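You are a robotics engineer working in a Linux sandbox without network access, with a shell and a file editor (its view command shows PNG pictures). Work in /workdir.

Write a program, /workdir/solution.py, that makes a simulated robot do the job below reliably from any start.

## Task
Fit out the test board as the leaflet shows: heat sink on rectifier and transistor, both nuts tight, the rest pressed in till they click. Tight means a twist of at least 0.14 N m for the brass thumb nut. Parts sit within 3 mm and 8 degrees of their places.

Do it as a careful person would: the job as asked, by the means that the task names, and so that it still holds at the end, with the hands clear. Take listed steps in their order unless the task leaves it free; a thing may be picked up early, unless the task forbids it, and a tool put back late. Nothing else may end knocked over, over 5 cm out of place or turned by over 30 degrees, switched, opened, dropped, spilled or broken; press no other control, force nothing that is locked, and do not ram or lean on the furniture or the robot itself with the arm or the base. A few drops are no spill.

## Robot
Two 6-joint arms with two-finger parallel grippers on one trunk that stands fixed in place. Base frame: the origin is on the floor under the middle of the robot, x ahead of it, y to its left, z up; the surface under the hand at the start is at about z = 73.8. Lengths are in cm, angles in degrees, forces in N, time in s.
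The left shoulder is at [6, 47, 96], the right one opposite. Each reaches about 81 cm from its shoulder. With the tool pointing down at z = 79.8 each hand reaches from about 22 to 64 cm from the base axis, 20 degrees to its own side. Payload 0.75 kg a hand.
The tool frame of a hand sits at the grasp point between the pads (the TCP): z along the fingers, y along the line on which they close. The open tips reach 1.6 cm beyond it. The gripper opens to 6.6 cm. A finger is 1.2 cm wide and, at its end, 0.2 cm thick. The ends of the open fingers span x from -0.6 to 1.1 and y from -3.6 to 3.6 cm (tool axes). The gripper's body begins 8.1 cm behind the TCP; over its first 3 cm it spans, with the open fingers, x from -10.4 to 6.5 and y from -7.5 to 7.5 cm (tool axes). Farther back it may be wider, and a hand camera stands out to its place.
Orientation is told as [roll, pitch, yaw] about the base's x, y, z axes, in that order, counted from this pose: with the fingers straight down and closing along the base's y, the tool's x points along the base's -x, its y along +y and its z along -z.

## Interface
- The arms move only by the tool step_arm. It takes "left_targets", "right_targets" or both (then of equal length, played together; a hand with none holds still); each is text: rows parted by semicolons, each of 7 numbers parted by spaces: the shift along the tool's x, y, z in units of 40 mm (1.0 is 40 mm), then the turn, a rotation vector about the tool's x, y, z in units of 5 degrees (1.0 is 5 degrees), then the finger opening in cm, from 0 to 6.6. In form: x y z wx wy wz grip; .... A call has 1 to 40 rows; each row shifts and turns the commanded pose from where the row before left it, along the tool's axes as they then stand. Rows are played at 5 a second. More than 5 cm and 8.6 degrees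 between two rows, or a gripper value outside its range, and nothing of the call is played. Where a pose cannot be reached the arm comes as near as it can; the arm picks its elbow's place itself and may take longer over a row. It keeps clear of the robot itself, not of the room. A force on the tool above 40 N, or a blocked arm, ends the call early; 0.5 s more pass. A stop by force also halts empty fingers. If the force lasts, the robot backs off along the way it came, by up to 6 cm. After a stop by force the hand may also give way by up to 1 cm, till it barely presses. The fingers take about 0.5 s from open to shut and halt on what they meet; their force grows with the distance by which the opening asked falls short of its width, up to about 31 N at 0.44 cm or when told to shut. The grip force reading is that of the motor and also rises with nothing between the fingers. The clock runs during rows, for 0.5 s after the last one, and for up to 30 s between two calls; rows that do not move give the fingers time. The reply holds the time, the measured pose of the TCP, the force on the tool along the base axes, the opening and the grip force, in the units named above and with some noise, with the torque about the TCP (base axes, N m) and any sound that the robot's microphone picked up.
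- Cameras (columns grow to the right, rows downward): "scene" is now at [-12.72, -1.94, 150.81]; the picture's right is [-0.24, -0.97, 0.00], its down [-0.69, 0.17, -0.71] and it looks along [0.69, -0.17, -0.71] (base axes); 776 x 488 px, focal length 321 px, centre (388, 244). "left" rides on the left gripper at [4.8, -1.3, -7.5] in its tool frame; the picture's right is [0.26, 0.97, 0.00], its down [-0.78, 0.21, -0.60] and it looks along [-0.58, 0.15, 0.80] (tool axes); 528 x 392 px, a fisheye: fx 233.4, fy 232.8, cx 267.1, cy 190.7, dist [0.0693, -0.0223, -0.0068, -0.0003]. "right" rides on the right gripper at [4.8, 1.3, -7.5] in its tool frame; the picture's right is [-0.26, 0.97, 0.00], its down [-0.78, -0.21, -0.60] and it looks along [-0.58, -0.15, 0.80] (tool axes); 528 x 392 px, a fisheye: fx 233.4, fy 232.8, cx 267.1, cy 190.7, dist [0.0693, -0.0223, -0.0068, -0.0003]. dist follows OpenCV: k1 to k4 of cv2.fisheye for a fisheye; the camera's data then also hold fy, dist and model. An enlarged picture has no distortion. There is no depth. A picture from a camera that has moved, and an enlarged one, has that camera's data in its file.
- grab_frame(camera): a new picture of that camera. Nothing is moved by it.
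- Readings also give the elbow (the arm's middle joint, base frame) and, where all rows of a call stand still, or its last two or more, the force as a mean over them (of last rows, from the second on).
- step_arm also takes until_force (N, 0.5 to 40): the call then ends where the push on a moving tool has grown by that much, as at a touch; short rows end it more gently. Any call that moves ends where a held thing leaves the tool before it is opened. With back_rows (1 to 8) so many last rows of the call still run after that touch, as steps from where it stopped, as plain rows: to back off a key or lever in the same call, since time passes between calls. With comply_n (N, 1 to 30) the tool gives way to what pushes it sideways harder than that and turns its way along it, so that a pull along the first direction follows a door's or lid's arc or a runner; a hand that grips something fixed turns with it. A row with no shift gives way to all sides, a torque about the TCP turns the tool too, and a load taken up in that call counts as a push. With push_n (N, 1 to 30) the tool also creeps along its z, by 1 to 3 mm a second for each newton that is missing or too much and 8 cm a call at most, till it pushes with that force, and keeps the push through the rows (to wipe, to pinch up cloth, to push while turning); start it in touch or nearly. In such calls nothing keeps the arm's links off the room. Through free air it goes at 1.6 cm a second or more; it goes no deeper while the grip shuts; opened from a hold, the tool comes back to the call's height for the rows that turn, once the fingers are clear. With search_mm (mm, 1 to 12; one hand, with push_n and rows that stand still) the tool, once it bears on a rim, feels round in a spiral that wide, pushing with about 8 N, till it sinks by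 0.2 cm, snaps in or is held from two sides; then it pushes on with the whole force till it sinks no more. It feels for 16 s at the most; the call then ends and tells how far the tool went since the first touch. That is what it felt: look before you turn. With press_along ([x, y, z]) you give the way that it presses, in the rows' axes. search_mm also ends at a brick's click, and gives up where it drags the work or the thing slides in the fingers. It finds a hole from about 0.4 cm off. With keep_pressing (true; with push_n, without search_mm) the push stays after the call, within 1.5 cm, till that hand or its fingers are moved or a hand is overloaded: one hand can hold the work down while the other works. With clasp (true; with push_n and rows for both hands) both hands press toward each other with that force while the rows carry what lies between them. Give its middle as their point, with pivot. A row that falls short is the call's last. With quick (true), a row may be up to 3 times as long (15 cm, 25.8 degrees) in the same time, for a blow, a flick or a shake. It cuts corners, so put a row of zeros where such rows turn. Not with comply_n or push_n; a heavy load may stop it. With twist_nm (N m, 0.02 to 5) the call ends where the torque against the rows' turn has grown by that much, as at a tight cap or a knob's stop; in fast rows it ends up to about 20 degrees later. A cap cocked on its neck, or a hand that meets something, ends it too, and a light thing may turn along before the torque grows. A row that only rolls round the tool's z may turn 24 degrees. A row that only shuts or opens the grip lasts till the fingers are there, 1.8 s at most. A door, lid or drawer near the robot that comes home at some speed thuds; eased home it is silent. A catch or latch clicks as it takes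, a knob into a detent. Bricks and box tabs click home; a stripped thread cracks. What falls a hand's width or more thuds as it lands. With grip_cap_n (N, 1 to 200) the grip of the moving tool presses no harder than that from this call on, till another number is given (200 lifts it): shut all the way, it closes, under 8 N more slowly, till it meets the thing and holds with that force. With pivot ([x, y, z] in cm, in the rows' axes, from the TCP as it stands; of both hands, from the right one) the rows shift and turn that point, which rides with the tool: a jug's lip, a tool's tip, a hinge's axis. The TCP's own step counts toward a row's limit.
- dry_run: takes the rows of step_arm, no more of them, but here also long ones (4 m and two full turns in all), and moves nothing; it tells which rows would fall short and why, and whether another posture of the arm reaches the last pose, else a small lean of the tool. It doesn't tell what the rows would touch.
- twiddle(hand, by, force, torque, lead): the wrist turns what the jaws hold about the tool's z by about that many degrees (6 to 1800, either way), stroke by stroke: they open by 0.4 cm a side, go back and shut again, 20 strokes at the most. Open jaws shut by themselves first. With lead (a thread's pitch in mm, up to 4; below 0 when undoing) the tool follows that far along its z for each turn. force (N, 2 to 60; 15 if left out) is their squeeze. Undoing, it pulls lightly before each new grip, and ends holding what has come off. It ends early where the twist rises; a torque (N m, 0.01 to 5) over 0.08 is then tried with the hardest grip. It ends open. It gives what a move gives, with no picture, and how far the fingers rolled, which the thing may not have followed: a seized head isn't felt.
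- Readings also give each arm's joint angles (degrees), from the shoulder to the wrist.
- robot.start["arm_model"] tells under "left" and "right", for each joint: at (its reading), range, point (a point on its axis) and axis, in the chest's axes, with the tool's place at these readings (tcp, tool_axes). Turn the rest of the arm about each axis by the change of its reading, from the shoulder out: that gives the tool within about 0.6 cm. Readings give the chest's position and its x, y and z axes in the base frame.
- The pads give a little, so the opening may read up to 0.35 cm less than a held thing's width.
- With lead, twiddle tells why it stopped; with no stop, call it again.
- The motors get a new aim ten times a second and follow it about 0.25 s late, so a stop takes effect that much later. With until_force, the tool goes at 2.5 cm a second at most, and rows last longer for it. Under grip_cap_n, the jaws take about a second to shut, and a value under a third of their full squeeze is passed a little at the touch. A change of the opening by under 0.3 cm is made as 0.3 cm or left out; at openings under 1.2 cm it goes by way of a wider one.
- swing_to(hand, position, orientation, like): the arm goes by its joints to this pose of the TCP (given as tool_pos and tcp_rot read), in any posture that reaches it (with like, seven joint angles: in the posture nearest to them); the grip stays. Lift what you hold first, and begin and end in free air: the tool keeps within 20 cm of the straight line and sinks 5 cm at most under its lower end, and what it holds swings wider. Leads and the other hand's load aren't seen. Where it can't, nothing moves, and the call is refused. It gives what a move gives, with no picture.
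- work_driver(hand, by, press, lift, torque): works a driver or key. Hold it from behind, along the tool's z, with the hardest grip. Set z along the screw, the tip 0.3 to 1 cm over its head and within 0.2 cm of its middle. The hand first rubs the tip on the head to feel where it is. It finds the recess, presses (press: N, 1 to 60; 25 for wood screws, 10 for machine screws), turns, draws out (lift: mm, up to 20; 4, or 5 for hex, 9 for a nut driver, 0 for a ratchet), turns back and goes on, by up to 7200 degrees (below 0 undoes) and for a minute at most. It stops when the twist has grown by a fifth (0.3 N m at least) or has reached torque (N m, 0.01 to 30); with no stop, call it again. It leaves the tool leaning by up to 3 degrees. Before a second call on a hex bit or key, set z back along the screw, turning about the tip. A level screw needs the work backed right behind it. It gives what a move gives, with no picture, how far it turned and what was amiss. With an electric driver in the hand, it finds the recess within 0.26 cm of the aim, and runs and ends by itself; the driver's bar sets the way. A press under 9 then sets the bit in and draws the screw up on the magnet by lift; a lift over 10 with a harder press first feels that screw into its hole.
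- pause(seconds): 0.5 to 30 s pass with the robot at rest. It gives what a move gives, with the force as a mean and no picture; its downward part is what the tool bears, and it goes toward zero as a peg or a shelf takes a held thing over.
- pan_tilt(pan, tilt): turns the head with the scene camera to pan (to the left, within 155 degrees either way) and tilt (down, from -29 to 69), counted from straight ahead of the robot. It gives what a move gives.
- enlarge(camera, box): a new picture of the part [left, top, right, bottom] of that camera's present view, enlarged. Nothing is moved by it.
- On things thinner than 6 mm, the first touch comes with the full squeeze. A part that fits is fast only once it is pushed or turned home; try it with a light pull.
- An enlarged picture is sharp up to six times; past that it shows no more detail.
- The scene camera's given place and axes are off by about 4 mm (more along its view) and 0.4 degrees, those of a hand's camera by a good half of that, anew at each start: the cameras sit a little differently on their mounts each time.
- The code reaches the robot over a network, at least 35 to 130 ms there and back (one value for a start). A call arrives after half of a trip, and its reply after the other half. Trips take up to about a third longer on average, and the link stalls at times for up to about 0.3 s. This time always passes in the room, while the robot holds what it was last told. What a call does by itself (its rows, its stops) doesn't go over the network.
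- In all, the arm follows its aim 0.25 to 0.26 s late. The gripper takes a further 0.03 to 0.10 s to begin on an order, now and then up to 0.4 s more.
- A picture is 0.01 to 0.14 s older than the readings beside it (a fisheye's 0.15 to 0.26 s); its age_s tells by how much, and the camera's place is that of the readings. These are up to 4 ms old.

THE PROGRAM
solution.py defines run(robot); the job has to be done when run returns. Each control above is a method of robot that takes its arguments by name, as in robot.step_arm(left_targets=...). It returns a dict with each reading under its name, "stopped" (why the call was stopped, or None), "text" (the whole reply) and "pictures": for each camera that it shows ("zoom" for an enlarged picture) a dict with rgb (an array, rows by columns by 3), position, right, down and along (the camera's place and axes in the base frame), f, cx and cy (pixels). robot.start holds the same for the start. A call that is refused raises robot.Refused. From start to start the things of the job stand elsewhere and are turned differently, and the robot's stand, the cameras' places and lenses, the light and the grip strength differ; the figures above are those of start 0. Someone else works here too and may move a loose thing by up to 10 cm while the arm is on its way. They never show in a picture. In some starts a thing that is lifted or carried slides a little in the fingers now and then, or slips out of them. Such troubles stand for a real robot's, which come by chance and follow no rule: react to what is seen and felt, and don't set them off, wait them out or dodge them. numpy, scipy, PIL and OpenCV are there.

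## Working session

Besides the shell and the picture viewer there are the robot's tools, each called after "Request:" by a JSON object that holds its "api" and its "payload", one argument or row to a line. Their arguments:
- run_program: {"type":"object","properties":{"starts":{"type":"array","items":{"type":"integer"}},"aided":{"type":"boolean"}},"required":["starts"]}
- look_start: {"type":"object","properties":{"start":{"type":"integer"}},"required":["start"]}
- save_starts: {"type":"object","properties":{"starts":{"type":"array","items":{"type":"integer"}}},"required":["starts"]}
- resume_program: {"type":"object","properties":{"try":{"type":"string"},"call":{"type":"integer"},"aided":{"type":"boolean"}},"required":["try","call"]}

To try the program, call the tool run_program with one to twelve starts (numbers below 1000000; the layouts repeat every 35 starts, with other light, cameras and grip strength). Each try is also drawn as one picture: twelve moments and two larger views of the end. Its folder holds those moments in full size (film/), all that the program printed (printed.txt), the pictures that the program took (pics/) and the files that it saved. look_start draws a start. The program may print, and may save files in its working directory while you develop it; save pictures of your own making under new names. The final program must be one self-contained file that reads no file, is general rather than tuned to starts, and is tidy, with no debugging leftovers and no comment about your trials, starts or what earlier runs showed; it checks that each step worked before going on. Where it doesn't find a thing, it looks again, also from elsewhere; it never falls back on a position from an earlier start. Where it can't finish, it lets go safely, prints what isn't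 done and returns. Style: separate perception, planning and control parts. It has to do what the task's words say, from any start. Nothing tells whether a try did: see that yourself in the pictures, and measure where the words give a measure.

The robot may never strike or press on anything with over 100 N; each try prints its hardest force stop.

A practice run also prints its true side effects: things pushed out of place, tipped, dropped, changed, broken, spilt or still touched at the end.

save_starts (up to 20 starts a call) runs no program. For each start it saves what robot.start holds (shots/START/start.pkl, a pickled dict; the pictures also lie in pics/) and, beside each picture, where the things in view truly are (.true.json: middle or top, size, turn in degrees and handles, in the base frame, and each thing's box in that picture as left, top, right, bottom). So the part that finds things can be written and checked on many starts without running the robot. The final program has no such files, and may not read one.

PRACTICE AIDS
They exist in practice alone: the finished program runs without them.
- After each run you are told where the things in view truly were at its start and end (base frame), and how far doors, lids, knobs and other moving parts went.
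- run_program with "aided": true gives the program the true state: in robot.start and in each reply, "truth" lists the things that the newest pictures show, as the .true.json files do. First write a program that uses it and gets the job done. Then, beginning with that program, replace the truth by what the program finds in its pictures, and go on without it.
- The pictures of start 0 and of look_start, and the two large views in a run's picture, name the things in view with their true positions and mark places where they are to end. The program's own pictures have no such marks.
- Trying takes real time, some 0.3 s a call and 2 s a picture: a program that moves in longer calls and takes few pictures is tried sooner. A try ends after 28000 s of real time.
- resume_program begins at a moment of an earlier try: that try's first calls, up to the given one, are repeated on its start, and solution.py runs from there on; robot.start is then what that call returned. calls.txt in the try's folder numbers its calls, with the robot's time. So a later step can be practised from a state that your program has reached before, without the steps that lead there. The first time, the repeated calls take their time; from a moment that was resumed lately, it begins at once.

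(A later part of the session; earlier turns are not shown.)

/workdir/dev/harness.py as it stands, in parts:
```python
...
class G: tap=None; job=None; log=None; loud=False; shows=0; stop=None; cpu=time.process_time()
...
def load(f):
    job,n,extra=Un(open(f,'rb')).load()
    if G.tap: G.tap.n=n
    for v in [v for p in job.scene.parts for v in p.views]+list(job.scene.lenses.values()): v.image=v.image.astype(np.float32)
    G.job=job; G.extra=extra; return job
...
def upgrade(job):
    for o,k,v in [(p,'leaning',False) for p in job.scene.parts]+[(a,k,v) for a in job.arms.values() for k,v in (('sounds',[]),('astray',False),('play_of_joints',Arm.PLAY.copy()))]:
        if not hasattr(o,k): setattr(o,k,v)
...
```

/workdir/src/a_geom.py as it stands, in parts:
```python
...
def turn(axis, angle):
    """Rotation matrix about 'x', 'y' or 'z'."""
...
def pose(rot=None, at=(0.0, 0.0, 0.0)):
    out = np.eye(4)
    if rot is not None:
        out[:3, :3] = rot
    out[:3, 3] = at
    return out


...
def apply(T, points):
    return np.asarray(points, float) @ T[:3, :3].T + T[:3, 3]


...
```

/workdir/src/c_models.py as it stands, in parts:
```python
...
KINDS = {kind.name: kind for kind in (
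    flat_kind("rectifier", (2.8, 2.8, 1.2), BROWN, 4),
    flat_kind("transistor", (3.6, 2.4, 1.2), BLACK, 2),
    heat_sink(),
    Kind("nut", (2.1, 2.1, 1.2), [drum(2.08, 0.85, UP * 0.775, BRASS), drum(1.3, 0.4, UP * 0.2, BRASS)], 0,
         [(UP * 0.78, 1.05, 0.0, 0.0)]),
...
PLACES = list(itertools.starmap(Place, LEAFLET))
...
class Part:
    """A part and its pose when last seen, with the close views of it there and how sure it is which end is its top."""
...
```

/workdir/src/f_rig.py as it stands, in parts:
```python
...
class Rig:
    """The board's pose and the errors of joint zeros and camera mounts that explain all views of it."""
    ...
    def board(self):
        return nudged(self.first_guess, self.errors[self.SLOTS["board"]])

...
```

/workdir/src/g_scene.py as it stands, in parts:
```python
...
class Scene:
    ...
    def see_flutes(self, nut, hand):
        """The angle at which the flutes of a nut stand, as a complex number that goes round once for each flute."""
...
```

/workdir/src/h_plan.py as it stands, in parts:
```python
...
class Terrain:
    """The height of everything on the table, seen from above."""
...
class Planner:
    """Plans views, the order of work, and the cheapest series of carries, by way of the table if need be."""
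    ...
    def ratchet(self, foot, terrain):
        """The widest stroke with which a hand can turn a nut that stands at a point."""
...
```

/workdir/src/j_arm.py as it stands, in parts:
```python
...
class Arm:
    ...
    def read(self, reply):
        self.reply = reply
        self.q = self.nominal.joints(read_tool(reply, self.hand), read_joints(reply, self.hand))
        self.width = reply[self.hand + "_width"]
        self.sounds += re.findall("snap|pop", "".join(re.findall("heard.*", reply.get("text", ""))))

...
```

```bash
cd /workdir && cat src/c_models.py | sed -n 1,268p
```

```text
# =============================================================================================
# Models: the gripper, the parts and the board
# =============================================================================================

TIP = np.array([0.28, 0.0, 1.6])
TIP_HALF_WIDTH = 0.44
FULL_OPENING = 6.6
CAMERA_PLACES = {"left": (4.77, -1.27, -7.5), "right": (4.77, 1.27, -7.5)}


def prism(sections):
    """Solid through rectangles, each given as (z, x from, x to, y from, y to)."""
    return Solid([(x, y, z) for z, x0, x1, y0, y1 in sections for x in (x0, x1) for y in (y0, y1)])


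def finger(side):
    """A shut finger in the tool frame: blade, knuckle and carriage."""
    end, waist = (1.6, -0.16, 0.72, 0.0, 0.18), (-4.1, -2.4, 2.0, 0.5, 2.4)
    pieces = ([end, waist], [waist, (-5.2, -2.9, 3.1, 0.6, 2.6), (-6.5, -2.9, 3.1, 0.7, 2.6)],
              [(-6.5, -2.1, 2.1, 0.7, 2.6), (-8.3, -2.1, 2.1, 0.7, 2.6)])
    return [prism([(z, x0, x1, side * y0, side * y1) for z, x0, x1, y0, y1 in piece]) for piece in pieces]


FINGERS = {side: finger(side) for side in (-1, 1)}
PALM = [prism([(-8.1, -2.2, 2.2, -7.6, 7.6), (-11.0, -2.2, 2.2, -7.6, 7.6)]),
        prism([(-11.0, -3.0, 3.0, -3.0, 3.0), (-23.0, -3.0, 3.0, -3.0, 3.0)]),
        prism([(-9.5, -10.4, -5.0, -2.4, 2.4), (-11.7, -11.3, -2.0, -2.4, 2.4), (-14.0, -8.5, -2.0, -2.4, 2.4)])]
LENS = prism([(-7.0, 4.6, 5.8, -2.3, 2.3), (-8.2, 2.0, 6.6, -2.6, 2.6), (-9.4, 2.0, 6.0, -2.6, 2.6)])

BLACK, GREY, BROWN = (45, 45, 45), (180, 180, 180), (150, 80, 45)
BRASS, ORANGE, YELLOW = (200, 140, 25), (240, 145, 45), (250, 215, 50)
PURPLE, BLUE, TEAL, RED = (140, 65, 180), (55, 110, 210), (50, 180, 170), (230, 65, 55)
SPOTS = np.array(list(itertools.product((-0.62, 0.0, 0.62), repeat=3)))


class Kind:
    """A kind of part, with its origin in the middle of its foot, z up and x along its length.

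    folds tells how many turns about z leave it the same (0: any). Each grip gives the point midway
    between two spots that can be pinched, the x and y from there to one of them, and how much it is shunned.
    """

    def __init__(self, name, size, solids, folds, grips, drawn=None, lines=()):
        self.name, self.size, self.solids, self.folds, self.grips = name, np.array(size, float), solids, folds, grips
        self.shape = Shape(drawn or solids, lines, 0.2 if drawn else 0.12)
        self.coarse = Shape(solids, lines, 0.3 if drawn else 0.25)
        self.colour = max(solids, key=lambda solid: (solid.colour != BLACK, solid.hull.volume)).colour
        self.lid = name.endswith("can")
        self.marked = len(solids) == 1
        self.bleed = {BLACK: 0.2, GREY: 0.0}.get(self.colour, 0.7)
        self.spots = [solid.middle + (solid.corners.max(0) - solid.middle) * SPOTS for solid in solids]
        self.corners = np.vstack([solid.corners for solid in solids])
        self.middle, self.span = UP * size[2] / 2, norm(size)
        count = folds or 24
        self.alike = np.array([pose(turn("z", 360 * i / count)) for i in range(count)])
        self.upended = pose(turn("x", 180), 2 * self.middle)

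    def nearest_like(self, T, other):
        """Of the poses that look the same as T, the one turned most like another."""
        relative = T[:3, :3].T @ other[:3, :3]
        angle = math.degrees(math.atan2(relative[1, 0] - relative[0, 1], relative[0, 0] + relative[1, 1]))
        step = 360 / self.folds if self.folds else 1e-3
        return T @ pose(turn("z", round(angle / step) * step))

    def levelled(self, T):
        """A round part's pose spun about its axis till its x is level."""
        return T if self.folds else T @ pose(turn("z", math.degrees(math.atan2(-T[2, 0], T[2, 1]))))

    def coloured_spots(self, eye):
        """Colour of each solid, with those spots inside it that no solid of another colour hides."""
        for solid, spots in zip(self.solids, self.spots):
            for other in self.solids:
                if other.colour != solid.colour:
                    spots = spots[~other.hides(spots, eye)]
            yield solid.colour, spots


def hole_lines(diameter, at):
    rim = circle(diameter, 12)
    return [(a + at, b + at, UP, -unit(a + b), RIDGE) for a, b in zip(rim, np.roll(rim, -1, 0))]


def heat_sink():
    plate = block((13.4, 3.6, 0.4), UP * 0.2, GREY)
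    fins = [block((5.0, 0.22, 2.1), (0, y, 1.45), GREY) for y in np.linspace(-1.7, 1.7, 8)]
    holes = hole_lines(0.6, (-5.6, 0, 0.4)) + hole_lines(0.6, (5.6, 0, 0.4))
    return Kind("heat sink", (13.4, 3.6, 2.5), [plate, block((5.0, 3.6, 2.1), UP * 1.45, GREY)], 2,
                box_grips(1.3, 5.0, 3.6), [plate] + fins, holes)


def box_grips(height, length, width, cost=0.0):
    """Grips on a box's faces, and on opposite upright edges."""
    at, x, y = UP * height, length / 2, width / 2
    return [(at, x, 0.0, cost), (at, 0.0, y, cost), (at, x - 0.03, y - 0.03, cost + 1.2),
            (at, x - 0.03, 0.03 - y, cost + 1.2)]


def box_kind(name, size, colour, height, folds=2, more_grips=()):
    return Kind(name, size, [block(size, UP * size[2] / 2, colour, 0.08)], folds,
                box_grips(height, *size[:2]) + list(more_grips))


def flat_kind(name, size, colour, folds):
    """A low box that needs no push, so it may also be held high up and near one side."""
    x, y = size[0] / 2, size[1] / 2
    aside = [grip for k in (-1, 1) for grip in (((0, k * (y - 0.42), 1.0), x, 0.0, 0.6),
                                                ((k * (x - 0.42), 0, 1.0), 0.0, y, 0.6))]
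    return box_kind(name, size, colour, 0.8, folds, box_grips(1.05, *size[:2], 0.3) + aside)


def can_kind(name, diameter, height, colour, grip_height):
    return Kind(name, (diameter, diameter, height), [drum(diameter, height, UP * height / 2, colour, radius=0.05)], 0,
                [(UP * grip_height, diameter / 2, 0.0, 0.0)])


KINDS = {kind.name: kind for kind in (
    flat_kind("rectifier", (2.8, 2.8, 1.2), BROWN, 4),
    flat_kind("transistor", (3.6, 2.4, 1.2), BLACK, 2),
    heat_sink(),
    Kind("nut", (2.1, 2.1, 1.2), [drum(2.08, 0.85, UP * 0.775, BRASS), drum(1.3, 0.4, UP * 0.2, BRASS)], 0,
         [(UP * 0.78, 1.05, 0.0, 0.0)]),
    Kind("transformer", (2.4, 2.2, 2.6), [block((2.4, 2.2, 0.8), UP * 0.4, BLACK, 0.05),
                                          block((2.44, 0.84, 1.8), UP * 1.7, BLACK, 0.03),
                                          block((1.68, 2.2, 1.56), UP * 1.6, ORANGE, 0.3)], 2,
         [(UP * 1.6, 1.2, 0.0, 0.0), (UP * 1.55, 0.0, 1.1, 0.1)]),
    box_kind("grey capacitor", (3.6, 2.2, 3.0), GREY, 1.7),
    box_kind("black capacitor", (3.6, 1.6, 2.6), BLACK, 1.55),
    Kind("choke", (3.2, 2.0, 3.8), [block((3.2, 2.0, 0.8), UP * 0.4, BLACK, 0.1),
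                                    drum(2.8, 1.42, UP * 2.3, ORANGE, "y", 0.15)], 2,
         [(UP * 2.3, 1.5, 0.0, 0.0), (UP * 3.0, 0.0, 0.75, 0.3)] + box_grips(2.3, 3.0, 1.5)[2:]),
    can_kind("purple can", 1.25, 2.1, PURPLE, 1.3),
    can_kind("blue can", 1.6, 2.6, BLUE, 1.5),
    box_kind("relay", (2.1, 1.7, 2.0), TEAL, 1.3),
    box_kind("yellow capacitor", (2.6, 1.3, 2.1), YELLOW, 1.3),
    can_kind("buzzer", 1.5, 1.5, BLACK, 1.05),
    Kind("control card", (4.4, 1.0, 3.4), [block((4.4, 1.0, 0.8), UP * 0.4, BLUE),
                                           block((4.4, 0.28, 2.6), UP * 2.1, BLUE),
                                           block((2.2, 0.2, 0.9), (0, -0.24, 2.06), BLACK)], 1,
         [(UP * 1.25, 2.2, 0.0, 0.0), (UP * 2.7, 0.0, 0.15, 0.3)]),
    box_kind("fuse carrier", (3.0, 1.2, 1.8), RED, 1.2),
)}

# What the leaflet shows: the number of the step, the kind of part, its place on the board, and how it is fixed.
LAID, SCREWED, CLICKED = "laid", "screwed", "clicked"
LEAFLET = (
    (2, "rectifier", (-5.4, 6.0, 0.0), LAID),
    (2, "transistor", (-1.0, 6.0, 0.0), LAID),
    (3, "heat sink", (-3.0, 6.0, 1.2), LAID),
    (4, "nut", (-8.6, 6.0, 1.6), SCREWED),
    (4, "nut", (2.6, 6.0, 1.6), SCREWED),
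    (5, "choke", (8.0, 6.0, 0.0), CLICKED),
    (5, "transformer", (8.2, 1.2, 0.0), CLICKED),
    (5, "grey capacitor", (3.0, 1.2, 0.0), CLICKED),
    (5, "black capacitor", (-2.4, 1.2, 0.0), CLICKED),
    (5, "black capacitor", (-7.6, 1.2, 0.0), CLICKED),
    (6, "purple can", (8.4, -2.8, 0.0), CLICKED),
    (6, "blue can", (4.7, -2.8, 0.0), CLICKED),
    (6, "blue can", (1.0, -2.8, 0.0), CLICKED),
    (6, "relay", (-3.4, -2.8, 0.0), CLICKED),
    (6, "yellow capacitor", (-8.0, -2.8, 0.0), CLICKED),
    (7, "buzzer", (6.0, -6.2, 0.0), CLICKED),
    (7, "control card", (-1.0, -6.2, 0.0), CLICKED),
    (7, "fuse carrier", (-7.6, -6.2, 0.0), CLICKED),
)
TABLE_HEIGHT, FLOOR_GUESS = 73.8, 73.72
BOARD_HEIGHT = 75.56
BOARD_FRAME = (23.6, 19.1)
WALL, STUD_DIAMETER, STUD_HEIGHT = 0.32, 0.5, 2.6
PITCH, FLUTES = 0.08, 16


class Place:
    """Where a part belongs, in the board's frame: x to the right, y to the back, z up from its face."""

    def __init__(self, step, name, at, fixing):
        self.step, self.kind, self.at, self.fixing = step, KINDS[name], np.array(at), fixing
        self.pose = pose(None, at)
        self.wall_height = 0.0 if at[2] else 0.36 if fixing == LAID else 0.59
        self.entry = self.wall_height or STUD_HEIGHT - at[2]

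    def rim(self, out, height):
        """Corners of the part's outline, widened by out, at a height over the board."""
        size = self.kind.size
        if self.kind.folds == 0:
            corners = circle(size[0] + 2 * out, 24)
        else:
            corners = np.array([[-1, -1, 0], [1, -1, 0], [1, 1, 0], [-1, 1, 0]]) * (size / 2 + out)
        return corners + self.at + UP * height

    def wall_lines(self):
        """Outer top edges of the socket's white wall."""
        corners = self.rim(WALL, self.wall_height)
        return [(a, b, UP, unit(np.cross(b - a, UP)), GRADED) for a, b in zip(corners, np.roll(corners, -1, 0))]

    def wall(self):
        return Solid(np.vstack([self.rim(WALL, 0.0), self.rim(WALL, self.wall_height)]))


PLACES = list(itertools.starmap(Place, LEAFLET))
SOCKETS = [place for place in PLACES if place.wall_height]
BOARD_SHAPE = Shape([], [line for place in SOCKETS for line in place.wall_lines()], 0.2)


class Part:
    """A part and its pose when last seen, with the close views of it there and how sure it is which end is its top."""

    def __init__(self, kind, T, sureness=0.0):
        self.kind, self.pose, self.sureness = kind, T, sureness
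        self.views, self.leaning = [], False
        self.place = None

    @property
    def centre(self):
        return apply(self.pose, self.kind.middle)

    @property
    def corners(self):
        return apply(self.pose, self.kind.corners)


def resting_poses(kind):
    """The ways a part can rest on a level top at z = 0 with its middle over the origin, lowest first."""
    hull = Solid(kind.corners)
    ways = {}
    for down in (-UP, (0, 1, 0), (0, -1, 0), UP, (1, 0, 0), (-1, 0, 0)):
        towards = hull.planes[:, :3] @ down
        facing = hull.planes[towards > 0.9]
        normal = facing[np.argmax((facing[:, :3] @ kind.middle + facing[:, 3]) / (facing[:, :3] @ down)), :3]
        normal = np.array(down, float) if kind.folds == 0 else normal
        if any(angle_between(T[:3, :3] @ normal, other) < 10 for other in ways for T in kind.alike):
            continue
        rot = Rotation.align_vectors([-UP], [normal])[0].as_matrix()
        middle = rot @ kind.middle
        ways[tuple(normal)] = pose(rot, (-middle[0], -middle[1], -(kind.corners @ rot[2]).min()))
    return sorted(ways.values(), key=lambda T: round(apply(T, kind.middle)[2], 1))


def ways_to_lie(kind):
    """Resting poses at all headings, without those that would look the same, and whether each is a usual one."""
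    count = 12 * math.ceil(norm(kind.size[:2]) / 1.9)
    ways = {}
    for rest, heading in itertools.product(RESTS[kind], np.arange(count) * 360 / count):
        T = pose(turn("z", heading)) @ rest
        looks = [np.r_[corners.mean(0), np.cov(corners.T).ravel(), (corners[:, :2] ** 4).mean() * (kind.folds > 0)]
                 for corners in (apply(T, solid.corners) for solid in kind.solids)]
        usual = rest[2, 2] > 0.9 or rest is RESTS[kind][0]
        ways.setdefault(tuple(np.round(np.ravel(looks) + 1e-6, 3)), (T, usual))
    return list(ways.values())


def laid_flat(kind, T):
    """A pose turned about the part's middle into the nearest way to rest on a level top."""
    T = kind.levelled(T)
    up = max(((rest @ alike)[2, :3] for rest in RESTS[kind] for alike in kind.alike), key=lambda up: up @ T[2, :3])
    rot = Rotation.align_vectors([UP], [T[:3, :3] @ up])[0].as_matrix() @ T[:3, :3]
    return pose(rot, apply(T, kind.middle) - rot @ kind.middle)


RESTS = {kind: resting_poses(kind) for kind in KINDS.values()}
WAYS_TO_LIE = {kind: ways_to_lie(kind) for kind in KINDS.values()}
STUDS = [place.at * (1, 1, 0) for place in PLACES if place.fixing == SCREWED]
BOARD_BODIES = ([block((*BOARD_FRAME, 2.0), -UP)] + [place.wall() for place in SOCKETS]
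                + [drum(STUD_DIAMETER, STUD_HEIGHT, at + UP * STUD_HEIGHT / 2) for at in STUDS])
DECK_FRONT, DECK_HEIGHT = 17.4, 83.6
PEDESTAL_FRONT, PEDESTAL_SIDE, PEDESTAL_HEIGHT = 15.0, 37.0, 92.0
CLUTTER_BEHIND, CLUTTER_SLOPE, CLUTTER_HEIGHT = 12.5, 1.7, 104.0
```

```bash
cd /workdir && cat > dev/t1.py <<'EOF'
exec(open('/workdir/dev/lib.py').read())
os.chdir('/tmp')
def note(*a,**k): print('   ',*a)
for run,cp in (('038_start14',545),):
    job=load('/workdir/runs/%s/cp%d.pkl'%(run,cp)); upgrade(job)
    prev=None
    for i,(v,T,pl,tr,_) in enumerate(G.extra):
        if v.camera=='scene': continue
        v.image=v.image.astype(np.float32)
        nut=Part(KINDS['nut'],job.rig.board@pl.pose)
        job.scene.look=lambda *a: v
        c=job.scene.see_flutes(nut,v.camera)
        print((tr or '')[-16:], '%.1f %.1f'%(np.degrees(np.angle(c))/16,abs(c)))
st=pickle.load(open('/workdir/shots/0/start.pkl','rb')); rig=Rig(st); pl=Planner(rig)
for b in [(53,5),(53,0),(58,0),(53,10),(43,0),(43,15),(58,-5),(58,5),(43,-5),(48,10),(48,0),(48,15),(43,10),(58,10),(53,-5),(48,-5)]:
    rig.first_guess=pose(turn('z',-90),(b[0]+.3,b[1]+.2,75.56)); B=rig.board
    parts=[Part(p.kind,B@p.pose) for p in PLACES[:5]]
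    print(b)
    for i in (3,4):
        try: pl.ratchet(apply(B,PLACES[i].at),Terrain(B,[p for p in parts if p is not parts[i]]))
        except Mishap as e: print('    none')
EOF
OMP_NUM_THREADS=1 python3 dev/t1.py
```

```text
 -10.9 1.6
 -2.6 2.0
 -10.9 2.5
 -0.6 1.8
 -7.4 3.4
 -9.0 3.5
 -10.4 2.6
 10.8 1.4
 9.1 3.4
 10.3 5.0
 6.1 6.7
 -3.3 4.7
 -10.2 4.8
 -3.8 5.8
 -6.5 5.9
 -8.8 3.8
 -8.8 4.7
 -9.1 3.8
 -10.4 4.4
 10.9 5.4
 8.5 4.8
 9.6 4.2
 10.0 3.5
(53, 5)
    ratchet left 126.5625 lean 21
    ratchet right 47.8125 lean 48
(53, 0)
    ratchet left 98.4375 lean 30
    ratchet right 81.5625 lean 45
(58, 0)
    ratchet left 75.9375 lean 42
    ratchet right 42.1875 lean 51
(53, 10)
    ratchet left 165.9375 lean 9
    ratchet left 59.0625 lean 21
(43, 0)
    ratchet left 340.3125 lean 0
    ratchet right 137.8125 lean 21
(43, 15)
    ratchet left 340.3125 lean 0
    ratchet left 340.3125 lean 0
(58, -5)
    ratchet left 53.4375 lean 51
    ratchet right 70.3125 lean 45
(58, 5)
    ratchet left 84.375 lean 33
    none
(43, -5)
    ratchet left 151.875 lean 21
    ratchet right 340.3125 lean 0
(48, 10)
    ratchet left 340.3125 lean 0
    ratchet left 132.1875 lean 21
(48, 0)
    ratchet left 143.4375 lean 18
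    ratchet right 104.0625 lean 33
(48, 15)
    ratchet left 340.3125 lean 0
    ratchet left 340.3125 lean 0
(43, 10)
    ratchet left 340.3125 lean 0
    ratchet left 340.3125 lean 0
(58, 10)
    ratchet left 98.4375 lean 24
    none
(53, -5)
    ratchet left 87.1875 lean 42
    ratchet right 95.625 lean 33
(48, -5)
    ratchet left 109.6875 lean 33
    ratchet right 132.1875 lean 21
```

Request:
{"api": "run_program", "payload": {
  "starts": [0,1,3,5,7,10],
  "aided": true
}}

```text
start 0: the program ran to its end; ended at 2048 s after 784 calls; force stops 1, the hardest at 57 N; side effects: tb filter is still touched; picture: runs/040_start0/film.png
truly, at the start (base frame, cm): bridge rectifier middle [44.8, -14.9, 74.4], turned 29.0 degrees; power transistor middle [54.3, 32.8, 74.4], turned -159.0 degrees; long heat sink middle [40.2, 7.7, 75.0], turned -81.0 degrees; choke coil middle [53.7, -29.8, 74.7], turned -70.0 degrees; black box capacitor middle [35.3, -25.6, 74.6], turned -30.0 degrees; black box capacitor middle [39.4, 25.9, 74.6], turned 79.0 degrees; grey box capacitor middle [34.1, -6.9, 74.9], turned -103.0 degrees; small transformer middle [50.1, -11.3, 75.1], turned 130.0 degrees; yellow box capacitor middle [38.9, 20.2, 74.4], turned -89.0 degrees; plug-in relay middle [36.8, -13.6, 74.8], turned -180.0 degrees; blue can capacitor middle [44.4, 21.4, 74.6], turned 177.0 degrees; blue can capacitor middle [43.4, -27.0, 74.6], turned 176.0 degrees; purple can capacitor middle [48.6, 22.2, 74.4], turned 43.0 degrees; fuse carrier middle [37.7, -33.3, 74.3], turned 17.0 degrees; control card middle [46.1, -34.1, 74.0], turned 10.0 degrees; round buzzer middle [44.9, -23.2, 74.5], turned -141.0 degrees
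truly, at the end (base frame, cm): bridge rectifier middle [59.3, 10.6, 76.2], turned 0.0 degrees; power transistor middle [59.3, 6.2, 76.1], turned -90.0 degrees; long heat sink middle [59.3, 8.3, 78.0], turned -89.0 degrees; choke coil middle [59.3, -2.8, 77.5], turned 89.0 degrees; black box capacitor middle [35.3, -25.6, 74.6], turned -30.0 degrees; black box capacitor middle [39.4, 25.9, 74.6], turned 79.0 degrees; grey box capacitor middle [55.4, 2.1, 80.6], turned 90.0 degrees; small transformer middle [54.5, -3.0, 76.9], turned 89.0 degrees; yellow box capacitor middle [38.9, 20.2, 74.4], turned -89.0 degrees; plug-in relay middle [36.8, -13.6, 74.8], turned -180.0 degrees; blue can capacitor middle [44.4, 21.4, 74.6], turned 177.0 degrees; blue can capacitor middle [43.4, -27.0, 74.6], turned 176.0 degrees; purple can capacitor middle [48.6, 22.2, 74.4], turned 43.0 degrees; fuse carrier middle [37.7, -33.3, 74.3], turned 17.0 degrees; control card middle [46.1, -34.1, 74.0], turned 10.0 degrees; round buzzer middle [44.9, -23.2, 74.5], turned -141.0 degrees
Trying again: a pose is out of reach
Trying again: the nut isn't where it was seen
Trying again: the fingers didn't get down around the transformer
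Trying again: the right arm stopped: stopped in row 5 (right hand): the force on the tool passed its limit at 57 N (the readings are from after the stop); the commanded pose is now the measured one
Trying again: the fingers didn't get down around the grey capacitor
Trying again: the grey capacitor has turned in the fingers
end

start 1: the program ran to its end; ended at 1603 s after 613 calls; force stops 0; side effects: tb nut is still touched; picture: runs/040_start1/film.png
truly, at the start (base frame, cm): bridge rectifier middle [44.0, -16.9, 74.4], turned 145.0 degrees; power transistor middle [33.4, 8.9, 74.4], turned -89.0 degrees; long heat sink middle [38.3, 3.1, 75.0], turned -91.0 degrees; choke coil middle [41.5, -9.3, 74.7], turned -67.0 degrees; black box capacitor middle [39.6, -28.9, 74.6], turned -67.0 degrees; black box capacitor middle [41.7, 23.7, 74.6], turned 173.0 degrees; grey box capacitor middle [43.3, -22.8, 74.9], turned -157.0 degrees; small transformer middle [47.5, -45.4, 74.8], turned 101.0 degrees; yellow box capacitor middle [50.4, 13.8, 74.4], turned 61.0 degrees; plug-in relay middle [53.8, -39.1, 74.7], turned -82.0 degrees; blue can capacitor middle [56.2, 17.7, 74.6], turned 75.0 degrees; blue can capacitor middle [54.9, -19.1, 74.6], turned -172.0 degrees; purple can capacitor middle [39.2, 14.2, 74.4], turned 157.0 degrees; fuse carrier middle [36.8, -21.7, 74.4], turned -7.0 degrees; control card middle [50.9, -34.3, 74.2], turned -2.0 degrees; round buzzer middle [48.5, -30.0, 74.5], turned 154.0 degrees
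truly, at the end (base frame, cm): bridge rectifier middle [59.3, 5.6, 76.2], turned 180.0 degrees; power transistor middle [59.3, 1.2, 76.1], turned -90.0 degrees; long heat sink middle [59.4, 3.2, 78.0], turned -90.0 degrees; choke coil middle [41.5, -9.3, 74.7], turned -67.0 degrees; black box capacitor middle [39.6, -28.9, 74.6], turned -67.0 degrees; black box capacitor middle [41.7, 23.7, 74.6], turned 173.0 degrees; grey box capacitor middle [43.3, -22.8, 74.9], turned -157.0 degrees; small transformer middle [47.5, -45.4, 74.8], turned 101.0 degrees; yellow box capacitor middle [50.4, 13.8, 74.4], turned 61.0 degrees; blue can capacitor middle [56.2, 17.7, 74.6], turned 75.0 degrees; blue can capacitor middle [54.9, -19.1, 74.6], turned -172.0 degrees; purple can capacitor middle [39.2, 14.2, 74.4], turned 157.0 degrees; fuse carrier middle [36.8, -21.7, 74.4], turned -7.0 degrees; control card middle [50.9, -34.3, 74.2], turned -2.0 degrees; round buzzer middle [48.5, -30.0, 74.5], turned 154.0 degrees; brass thumb nut middle [59.3, -2.4, 77.8], turned 64.0 degrees
Trying again: the nut isn't where it was seen
Trying again: the right arm stopped: stopped in row 3 (right hand): the held thing left the tool; the commanded pose is now the measured one
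Trying again: the right arm stopped: stopped in row 13 (right hand): the held thing left the tool; the commanded pose is now the measured one
Trying again: the right arm stopped: stopped in row 13 (right hand): the held thing left the tool; the commanded pose is now the measured one
Trying again: the right arm stopped: stopped in row 14 (right hand): the held thing left the tool; the commanded pose is now the measured one
Trying again: the right arm stopped: stopped in row 14 (right hand): the held thing left the tool; the commanded pose is now the measured one
end

start 3: the program ran to its end; ended at 2654 s after 1100 calls; force stops 0; side effects: none; picture: runs/040_start3/film.png
truly, at the start (base frame, cm): bridge rectifier middle [46.6, -24.2, 74.4], turned 81.0 degrees; power transistor middle [45.9, 34.0, 74.4], turned -15.0 degrees; long heat sink middle [39.1, 10.0, 75.0], turned -87.0 degrees; choke coil middle [55.1, -12.3, 74.7], turned -55.0 degrees; black box capacitor middle [49.6, -4.0, 74.6], turned -28.0 degrees; black box capacitor middle [39.8, 30.7, 74.6], turned -126.0 degrees; grey box capacitor middle [56.5, -25.1, 74.8], turned -2.0 degrees; small transformer middle [56.9, -4.4, 75.1], turned 98.0 degrees; yellow box capacitor middle [34.2, 8.7, 74.4], turned 114.0 degrees; plug-in relay middle [42.8, -8.5, 74.8], turned -18.0 degrees; blue can capacitor middle [41.9, -0.3, 74.6], turned -12.0 degrees; blue can capacitor middle [40.1, -19.1, 74.6], turned 110.0 degrees; purple can capacitor middle [35.0, 23.8, 74.4], turned -38.0 degrees; fuse carrier middle [33.4, -5.5, 74.4], turned 76.0 degrees; control card middle [47.4, -14.7, 74.2], turned 13.0 degrees; round buzzer middle [57.3, -17.7, 74.4], turned -84.0 degrees
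truly, at the end (base frame, cm): bridge rectifier middle [59.3, 15.6, 76.2], turned -90.0 degrees; power transistor middle [59.3, 11.2, 76.1], turned -90.0 degrees; long heat sink middle [59.4, 13.3, 78.0], turned 90.0 degrees; choke coil middle [59.3, 2.2, 77.5], turned 91.0 degrees; black box capacitor middle [54.5, 12.6, 76.9], turned 90.0 degrees; black box capacitor middle [54.5, 17.8, 76.9], turned 91.0 degrees; grey box capacitor middle [54.5, 7.2, 77.1], turned 91.0 degrees; small transformer middle [54.5, 2.0, 76.9], turned -89.0 degrees; yellow box capacitor middle [50.5, 18.2, 76.6], turned 91.0 degrees; plug-in relay middle [50.5, 13.6, 76.6], turned -91.0 degrees; blue can capacitor middle [50.5, 9.2, 76.9], turned -153.0 degrees; blue can capacitor middle [50.5, 5.5, 76.9], turned -164.0 degrees; purple can capacitor middle [50.5, 1.8, 76.6], turned -114.0 degrees; fuse carrier middle [47.1, 17.8, 76.5], turned 90.0 degrees; control card middle [47.1, 11.2, 77.3], turned -90.0 degrees; round buzzer middle [47.1, 4.2, 76.3], turned 37.0 degrees
Trying again: the fingers don't find the nut on its stud
Trying again: the fingers didn't get down around the relay
Trying again: the fingers didn't get down around the control card
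Trying again: the fingers didn't get down around the control card

start 5: the program ran to its end; ended at 1758 s after 698 calls; force stops 0; side effects: tb buzzer on the floor; picture: runs/040_start5/film.png
truly, at the start (base frame, cm): bridge rectifier middle [24.1, -13.5, 74.4], turned -30.0 degrees; power transistor middle [36.0, 14.8, 74.4], turned -96.0 degrees; long heat sink middle [27.9, -2.0, 75.0], turned 48.0 degrees; choke coil middle [30.3, -31.6, 74.7], turned 165.0 degrees; black box capacitor middle [31.0, -23.7, 74.6], turned -122.0 degrees; black box capacitor middle [29.1, 24.7, 74.6], turned 100.0 degrees; grey box capacitor middle [24.6, -33.2, 74.9], turned 129.0 degrees; small transformer middle [33.4, -44.5, 74.8], turned -2.0 degrees; yellow box capacitor middle [41.1, 15.4, 74.4], turned 78.0 degrees; plug-in relay middle [43.6, -19.1, 74.8], turned -103.0 degrees; blue can capacitor middle [36.5, 25.0, 74.6], turned -171.0 degrees; blue can capacitor middle [46.0, -36.8, 74.4], turned 48.0 degrees; purple can capacitor middle [31.8, 17.6, 74.4], turned -34.0 degrees; fuse carrier middle [28.4, -43.8, 74.1], turned -121.0 degrees; control card middle [31.2, -11.3, 74.2], turned 32.0 degrees; round buzzer middle [36.0, -38.7, 74.4], turned -15.0 degrees
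truly, at the end (base frame, cm): bridge rectifier middle [49.3, 5.6, 76.2], turned 0.0 degrees; power transistor middle [49.3, 1.2, 76.1], turned -90.0 degrees; long heat sink middle [49.4, 3.3, 78.0], turned 90.0 degrees; choke coil middle [49.3, -7.8, 77.5], turned 89.0 degrees; black box capacitor middle [44.5, 2.6, 76.9], turned 89.0 degrees; black box capacitor middle [44.5, 7.8, 76.9], turned 91.0 degrees; grey box capacitor middle [44.5, -2.8, 77.1], turned 89.0 degrees; small transformer middle [44.5, -8.0, 76.9], turned 90.0 degrees; yellow box capacitor middle [40.5, 8.2, 76.6], turned 92.0 degrees; plug-in relay middle [40.5, 3.6, 76.6], turned 91.0 degrees; blue can capacitor middle [40.5, -0.8, 76.9], turned 93.0 degrees; blue can capacitor middle [40.5, -4.5, 76.9], turned -33.0 degrees; purple can capacitor middle [40.5, -8.2, 76.6], turned 167.0 degrees; fuse carrier middle [28.4, -43.8, 74.1], turned -121.0 degrees; control card middle [31.2, -11.3, 74.2], turned 32.0 degrees; brass thumb nut middle [49.3, -2.4, 77.8], turned 133.0 degrees
Trying again: the black capacitor isn't where it was seen
Trying again: the right arm stopped: stopped in row 11 (right hand): the held thing left the tool; the commanded pose is now the measured one
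Trying again: the fingers closed to 0.0 cm on the buzzer
Trying again: the buzzer isn't where it was seen
Trying again: the buzzer isn't where it was seen
Trying again: the buzzer isn't where it was seen
end

start 7: the program ran to its end; ended at 1352 s after 574 calls; force stops 0; side effects: none; picture: runs/040_start7/film.png
truly, at the start (base frame, cm): bridge rectifier middle [29.7, 5.2, 74.4], turned -61.0 degrees; power transistor middle [32.0, 33.3, 74.4], turned -170.0 degrees; long heat sink middle [27.2, 17.5, 75.0], turned -89.0 degrees; choke coil middle [45.3, -27.7, 74.4], turned -55.0 degrees; black box capacitor middle [24.9, -17.0, 74.6], turned 4.0 degrees; black box capacitor middle [30.2, 40.7, 74.6], turned -133.0 degrees; grey box capacitor middle [27.6, -30.0, 74.6], turned 155.0 degrees; small transformer middle [31.7, -17.3, 75.1], turned 53.0 degrees; yellow box capacitor middle [24.4, 30.3, 74.4], turned 165.0 degrees; plug-in relay middle [39.8, -16.5, 74.8], turned -66.0 degrees; blue can capacitor middle [40.9, 28.5, 74.6], turned -82.0 degrees; blue can capacitor middle [39.3, 0.9, 74.6], turned -35.0 degrees; purple can capacitor middle [32.5, 19.7, 74.4], turned -61.0 degrees; fuse carrier middle [34.4, -0.1, 74.4], turned 85.0 degrees; control card middle [29.7, -5.5, 74.2], turned 10.0 degrees; round buzzer middle [33.7, -10.2, 74.5], turned -66.0 degrees
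truly, at the end (base frame, cm): bridge rectifier middle [49.3, 20.6, 76.2], turned 180.0 degrees; power transistor middle [49.3, 16.2, 76.1], turned 90.0 degrees; long heat sink middle [49.4, 18.3, 78.0], turned 90.0 degrees; choke coil middle [49.3, 7.2, 77.5], turned 91.0 degrees; black box capacitor middle [24.9, -17.0, 74.6], turned 4.0 degrees; black box capacitor middle [30.2, 40.7, 74.6], turned -133.0 degrees; grey box capacitor middle [26.3, 1.9, 74.9], turned -179.0 degrees; small transformer middle [44.5, 7.0, 76.9], turned -88.0 degrees; yellow box capacitor middle [24.4, 30.3, 74.4], turned 165.0 degrees; plug-in relay middle [39.8, -16.5, 74.8], turned -66.0 degrees; blue can capacitor middle [40.9, 28.5, 74.6], turned -82.0 degrees; blue can capacitor middle [39.3, 0.9, 74.6], turned -35.0 degrees; purple can capacitor middle [32.5, 19.7, 74.4], turned -61.0 degrees; fuse carrier middle [34.4, -0.1, 74.4], turned 85.0 degrees; control card middle [29.7, -5.5, 74.2], turned 10.0 degrees; round buzzer middle [33.7, -10.2, 74.5], turned -66.0 degrees
Trying again: the fingers didn't get down around the choke
Trying again: the fingers didn't get down around the grey capacitor
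Trying again: the fingers didn't get down around the grey capacitor
Trying again: the fingers didn't get down around the grey capacitor
Trying again: the fingers didn't get down around the grey capacitor
Trying again: the fingers didn't get down around the grey capacitor
end

start 10: the program ran to its end; ended at 2461 s after 990 calls; force stops 1, the hardest at 40 N; side effects: tb module is still touched; picture: runs/040_start10/film.png
truly, at the start (base frame, cm): bridge rectifier middle [37.7, -32.9, 74.4], turned -106.0 degrees; power transistor middle [32.8, 9.8, 74.4], turned -112.0 degrees; long heat sink middle [30.7, -6.1, 75.0], turned -95.0 degrees; choke coil middle [30.4, -29.7, 74.7], turned 67.0 degrees; black box capacitor middle [27.0, -46.1, 74.3], turned -9.0 degrees; black box capacitor middle [30.7, 20.5, 74.6], turned 66.0 degrees; grey box capacitor middle [44.6, -36.2, 74.9], turned 117.0 degrees; small transformer middle [39.1, -21.6, 75.1], turned -99.0 degrees; yellow box capacitor middle [27.9, 13.1, 74.4], turned 73.0 degrees; plug-in relay middle [25.9, -35.9, 74.8], turned 162.0 degrees; blue can capacitor middle [40.6, 10.1, 74.6], turned 150.0 degrees; blue can capacitor middle [42.2, -51.1, 74.3], turned 50.0 degrees; purple can capacitor middle [40.5, 19.5, 74.4], turned -3.0 degrees; fuse carrier middle [38.7, -42.1, 74.4], turned -166.0 degrees; control card middle [29.6, -19.4, 74.2], turned -168.0 degrees; round buzzer middle [29.8, -38.1, 74.5], turned 124.0 degrees
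truly, at the end (base frame, cm): bridge rectifier middle [49.3, 0.6, 76.2], turned -180.0 degrees; power transistor middle [49.3, -3.8, 76.1], turned -90.0 degrees; long heat sink middle [49.4, -1.9, 78.0], turned 90.0 degrees; choke coil middle [49.3, -12.8, 77.5], turned 89.0 degrees; black box capacitor middle [44.5, -2.4, 77.0], turned 91.0 degrees; black box capacitor middle [44.5, 2.8, 76.9], turned 91.0 degrees; grey box capacitor middle [44.5, -7.8, 77.1], turned 89.0 degrees; small transformer middle [44.5, -13.0, 76.9], turned 90.0 degrees; yellow box capacitor middle [40.5, 3.2, 76.6], turned 92.0 degrees; plug-in relay middle [40.5, -1.4, 76.6], turned -90.0 degrees; blue can capacitor middle [40.5, -5.8, 76.9], turned -108.0 degrees; blue can capacitor middle [40.5, -9.5, 76.9], turned 68.0 degrees; purple can capacitor middle [40.5, -13.2, 76.6], turned 40.0 degrees; fuse carrier middle [38.7, -42.1, 74.4], turned -166.0 degrees; control card middle [28.5, -14.5, 76.0], turned -176.0 degrees; round buzzer middle [37.1, -10.8, 76.3], turned 44.0 degrees
Trying again: the purple can meets nothing at its place
Trying again: the blue can didn't go into its place
Trying again: the blue can didn't click
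Trying again: the left arm stopped: stopped in row 10 (left hand): the force on the tool passed its limit at 40 N (the readings are from after the stop); the commanded pose is now the measured one
Trying again: the control card didn't go into its place
Trying again: the control card met something over the table
end
```

```bash
cd /workdir; for s in 0 1 3 5 7 10; do echo "== $s"; grep "MISHAP" runs/040_start$s/log.txt | cut -c1-200; done
```

```text
== 0
90 MISHAP a pose is out of reach ['advance', 'bring', 'lay', 'feel_way_in', 'touch_rim', 'lower', 'line']
177 MISHAP the nut isn't where it was seen ['advance', 'bring', 'pick', 'examine']
688 MISHAP the fingers didn't get down around the transformer ['advance', 'bring', 'pick']
699 MISHAP the right arm stopped: stopped in row 5 (right hand): the force on the tool passed its limit at 57 N (the readings are from after the stop); the commanded pose is now the measured one ['adv
739 MISHAP the fingers didn't get down around the grey capacitor ['advance', 'bring', 'pick']
784 MISHAP the grey capacitor has turned in the fingers ['advance', 'bring', 'click', 'feel_way_in', 'carry']
== 1
130 MISHAP the nut isn't where it was seen ['advance', 'bring', 'pick', 'examine']
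418 MISHAP the right arm stopped: stopped in row 3 (right hand): the held thing left the tool; the commanded pose is now the measured one ['advance', 'tighten_nuts', 'run_down', 'stroke', 'set_fingers
488 MISHAP the right arm stopped: stopped in row 13 (right hand): the held thing left the tool; the commanded pose is now the measured one ['advance', 'tighten_nuts', 'tighten', 'stroke', '_play2', 'p
518 MISHAP the right arm stopped: stopped in row 13 (right hand): the held thing left the tool; the commanded pose is now the measured one ['advance', 'tighten_nuts', 'tighten', 'stroke', '_play2', 'p
536 MISHAP the right arm stopped: stopped in row 14 (right hand): the held thing left the tool; the commanded pose is now the measured one ['advance', 'tighten_nuts', 'tighten', 'stroke', '_play2', 'p
613 MISHAP the right arm stopped: stopped in row 14 (right hand): the held thing left the tool; the commanded pose is now the measured one ['advance', 'tighten_nuts', 'tighten', 'stroke', '_play2', 'p
== 3
326 MISHAP the fingers don't find the nut on its stud ['advance', 'tighten_nuts', 'run_down', 'stroke']
853 MISHAP the fingers didn't get down around the relay ['advance', 'bring', 'pick']
1004 MISHAP the fingers didn't get down around the control card ['advance', 'bring', 'pick']
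1019 MISHAP the fingers didn't get down around the control card ['advance', 'bring', 'pick']
== 5
455 MISHAP the black capacitor isn't where it was seen ['advance', 'bring', 'inspect', 'examine']
544 MISHAP the right arm stopped: stopped in row 11 (right hand): the held thing left the tool; the commanded pose is now the measured one ['advance', 'bring', 'click', 'sink', 'bear_down', '_play2', 
656 MISHAP the fingers closed to 0.0 cm on the buzzer ['advance', 'bring', 'pick']
667 MISHAP the buzzer isn't where it was seen ['advance', 'bring', 'inspect', 'examine']
677 MISHAP the buzzer isn't where it was seen ['advance', 'bring', 'inspect', 'examine']
698 MISHAP the buzzer isn't where it was seen ['advance', 'bring', 'inspect', 'examine']
== 7
378 MISHAP the fingers didn't get down around the choke ['advance', 'bring', 'pick']
471 MISHAP the fingers didn't get down around the grey capacitor ['advance', 'bring', 'pick']
498 MISHAP the fingers didn't get down around the grey capacitor ['advance', 'bring', 'pick']
523 MISHAP the fingers didn't get down around the grey capacitor ['advance', 'bring', 'pick']
548 MISHAP the fingers didn't get down around the grey capacitor ['advance', 'bring', 'pick']
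574 MISHAP the fingers didn't get down around the grey capacitor ['advance', 'bring', 'pick']
== 10
532 MISHAP the purple can meets nothing at its place ['advance', 'bring', 'click', 'feel_way_in', 'touch_rim']
645 MISHAP the blue can didn't go into its place ['advance', 'bring', 'click', 'feel_way_in']
734 MISHAP the blue can didn't click ['advance', 'bring', 'click']
824 MISHAP the left arm stopped: stopped in row 10 (left hand): the force on the tool passed its limit at 40 N (the readings are from after the stop); the commanded pose is now the measured one ['adva
984 MISHAP the control card didn't go into its place ['advance', 'bring', 'click', 'feel_way_in']
990 MISHAP the control card met something over the table ['recover', 'set_aside', 'put_down']
```

```bash
cd /workdir && for s in 0 1 3 5 7 10; do echo "== $s"; grep "arrive" runs/040_start$s/log.txt | sed 's/  */ /g; s/\[ /[/g; s/0\.\([0-9][0-9]\)/.\1/g; s/arrive //' | tr '\n' ';'; echo; done
```

```text
== 0
49 [.02 -.01 .06] [-.05 -.15 .30];61 [.02 .03 .06] [.16 -.04 .02];83 [-.00 .08 .01] [.17 -.39 -.13];112 [-.05 .01 .02] [.02 -.18 -.34];133 [.06 -.12 .04] [-.14 -.21 -.10];157 [.24 -.14 .35] [-.20 .25 .35];191 [-.05 .05 -.10] [-.01 .04 -.08];618 [.10 .01 .05] [.13 .06 -.16];629 [-.01 .05 .02] [-.26 .22 .14];688 [2.20 -3.29 1.10] [-14.98 -3.26 5.15];716 [-.00 .02 .04] [-.07 -.14 .14];739 [.16 .39 .35] [.25 -.21 .36];754 [-.13 -.08 .06] [.06 -.10 -.12];
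== 1
51 [.06 -.17 .31] [.24 .10 -.13];74 [.04 .09 .08] [.02 -.07 .03];86 [-.06 -.06 -.05] [.10 -.21 -.00];111 [-.01 .04 -.08] [.12 .07 -.03];144 [.10 .00 .06] [-.06 -.10 .31];166 [.10 -.03 .10] [-.08 -.18 -.16];179 [.03 .02 -.03] [.33 -.16 .00];
== 3
48 [-.16 .03 .05] [-.06 -.02 .10];60 [-.01 .08 -.02] [.11 .06 .14];82 [.07 -.06 .08] [-.16 .03 -.29];104 [-.03 -.10 .00] [-.22 -.13 -.11];127 [-.09 .08 -.01] [.22 .12 -.10];147 [.03 .14 -.02] [.06 -.11 .07];560 [.07 -.02 .16] [.29 -.09 -.01];572 [-.00 -.06 .00] [.22 -.33 -.03];596 [.10 -.12 -.02] [-.07 -.09 -.09];610 [.09 .00 -.10] [-.03 .13 .45];634 [.13 .09 .02] [-.16 .05 .12];649 [.12 .02 -.10] [.18 -.14 .17];681 [.03 .06 .08] [.27 -.03 -.02];695 [.00 -.33 .13] [-.04 -.20 .02];725 [-.09 .02 -.03] [.43 .25 .17];737 [.05 -.02 .04] [-.11 -.09 .18];761 [.01 .06 .08] [.10 .11 .35];773 [.03 .01 .12] [.19 -.11 .10];797 [-.12 -.03 -.07] [-.04 .22 -.10];819 [-.07 -.15 .11] [-.23 -.31 .13];853 [-.16 .08 -.46] [.45 .17 -.02];871 [-.15 -.03 -.38] [.35 .04 -.05];917 [-.05 -.06 -.05] [.41 .10 .12];963 [-.08 -.09 .06] [-.11 .07 -.23];991 [.02 .04 .21] [.49 .41 -.50];1004 [.24 -.40 .34] [.31 -.09 .33];1019 [.02 -.28 -.54] [.48 -.08 .02];1035 [.20 -.13 -.08] [.59 -.04 .32];1069 [-.03 -.00 .02] [.04 .02 .19];1083 [-.07 -.22 -.07] [.08 .03 .18];
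== 5
52 [-.03 -.05 -.01] [-.06 -.18 -.14];74 [-.10 .00 .01] [.07 .07 -.25];95 [-.09 .05 -.03] [.10 .20 -.21];117 [-.16 .06 -.01] [.23 .16 -.25];139 [.09 .01 .10] [-.05 .05 -.08];393 [-.05 -.02 -.04] [-.26 .01 -.17];419 [-.03 -.05 .09] [-.04 .19 .03];440 [-.18 -.11 .06] [-.17 .05 .06];468 [-.02 .02 .00] [-.06 -.01 .06];491 [.09 .08 -.00] [-.18 -.19 -.14];510 [.05 -.11 -.01] [.08 -.14 -.42];534 [-.11 -.05 -.10] [.08 -.69 .38];561 [-.05 -.10 -.02] [-.03 .11 -.11];584 [.12 .09 .08] [-.19 .11 .16];606 [.04 .03 .08] [.05 .08 -.04];630 [-.03 .01 -.18] [.11 .15 .29];654 [-.02 -.01 .04] [.08 -.09 -.10];
== 7
48 [.11 -.01 .01] [-.13 -.15 -.13];71 [.13 -.10 .14] [.01 .28 .05];92 [.03 -.02 .05] [.00 -.27 -.17];116 [.21 -.20 .26] [.24 .21 .17];138 [-.08 -.14 .10] [.07 .14 -.29];366 [.09 -.00 -.04] [-.05 -.14 -.07];378 [-.44 .36 -.19] [-.24 .12 .16];393 [-.15 .22 -.14] [.14 .29 .00];406 [-.09 -.04 .30] [-.01 .28 .40];428 [-.09 -.08 .03] [-.16 .16 -.05];459 [.13 .01 -.06] [.07 -.28 -.17];471 [-.45 .41 -.14] [-.03 .22 -.02];486 [-.19 -.11 -.00] [.16 -.06 -.48];498 [-.52 .37 -.07] [-.22 .20 -.25];511 [.13 .05 .02] [-.18 -.05 -.25];523 [-.48 .52 -.06] [.17 .43 -.07];536 [.08 -.01 -.04] [-.19 -.13 -.32];548 [-.49 .46 -.43] [.05 .49 -.18];562 [.02 .09 .03] [.14 -.04 .02];574 [-.37 .37 -.07] [-.17 .31 .39];
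== 10
49 [.07 -.03 .02] [.07 -.18 -.08];71 [.02 .08 .06] [-.36 .12 -.06];92 [-.03 -.00 -.02] [.04 -.12 .06];114 [.08 -.05 -.08] [-.06 .14 .16];136 [-.00 -.06 -.06] [.05 .09 -.36];399 [-.03 -.02 -.01] [.03 .17 -.15];420 [.14 .02 .08] [.11 .04 -.08];444 [-.10 -.05 .13] [-.05 -.25 -.33];465 [.03 .03 -.03] [-.06 -.04 -.24];500 [-.15 .12 .00] [-.10 -.22 -.12];522 [.02 -.07 -.01] [-.34 .08 -.20];554 [.06 .03 -.07] [.08 -.09 .12];591 [-.01 -.11 .04] [-.01 .04 -.48];668 [.00 .10 .12] [-.08 .25 .07];753 [-.09 .30 -.02] [.09 .24 -.16];766 [-.03 .03 .11] [-.33 .04 .03];796 [.00 .10 .05] [-.09 .06 -.13];813 [.12 -.04 .25] [-.00 .26 .15];842 [.08 .05 .12] [.23 -.02 .01];863 [.03 -.02 -.04] [-.19 .14 -.27];886 [-.07 .06 .08] [-.08 -.01 -.14];906 [-.04 -.07 -.02] [-.15 .26 .10];929 [.08 .05 .23] [-.10 -.26 .26];
```

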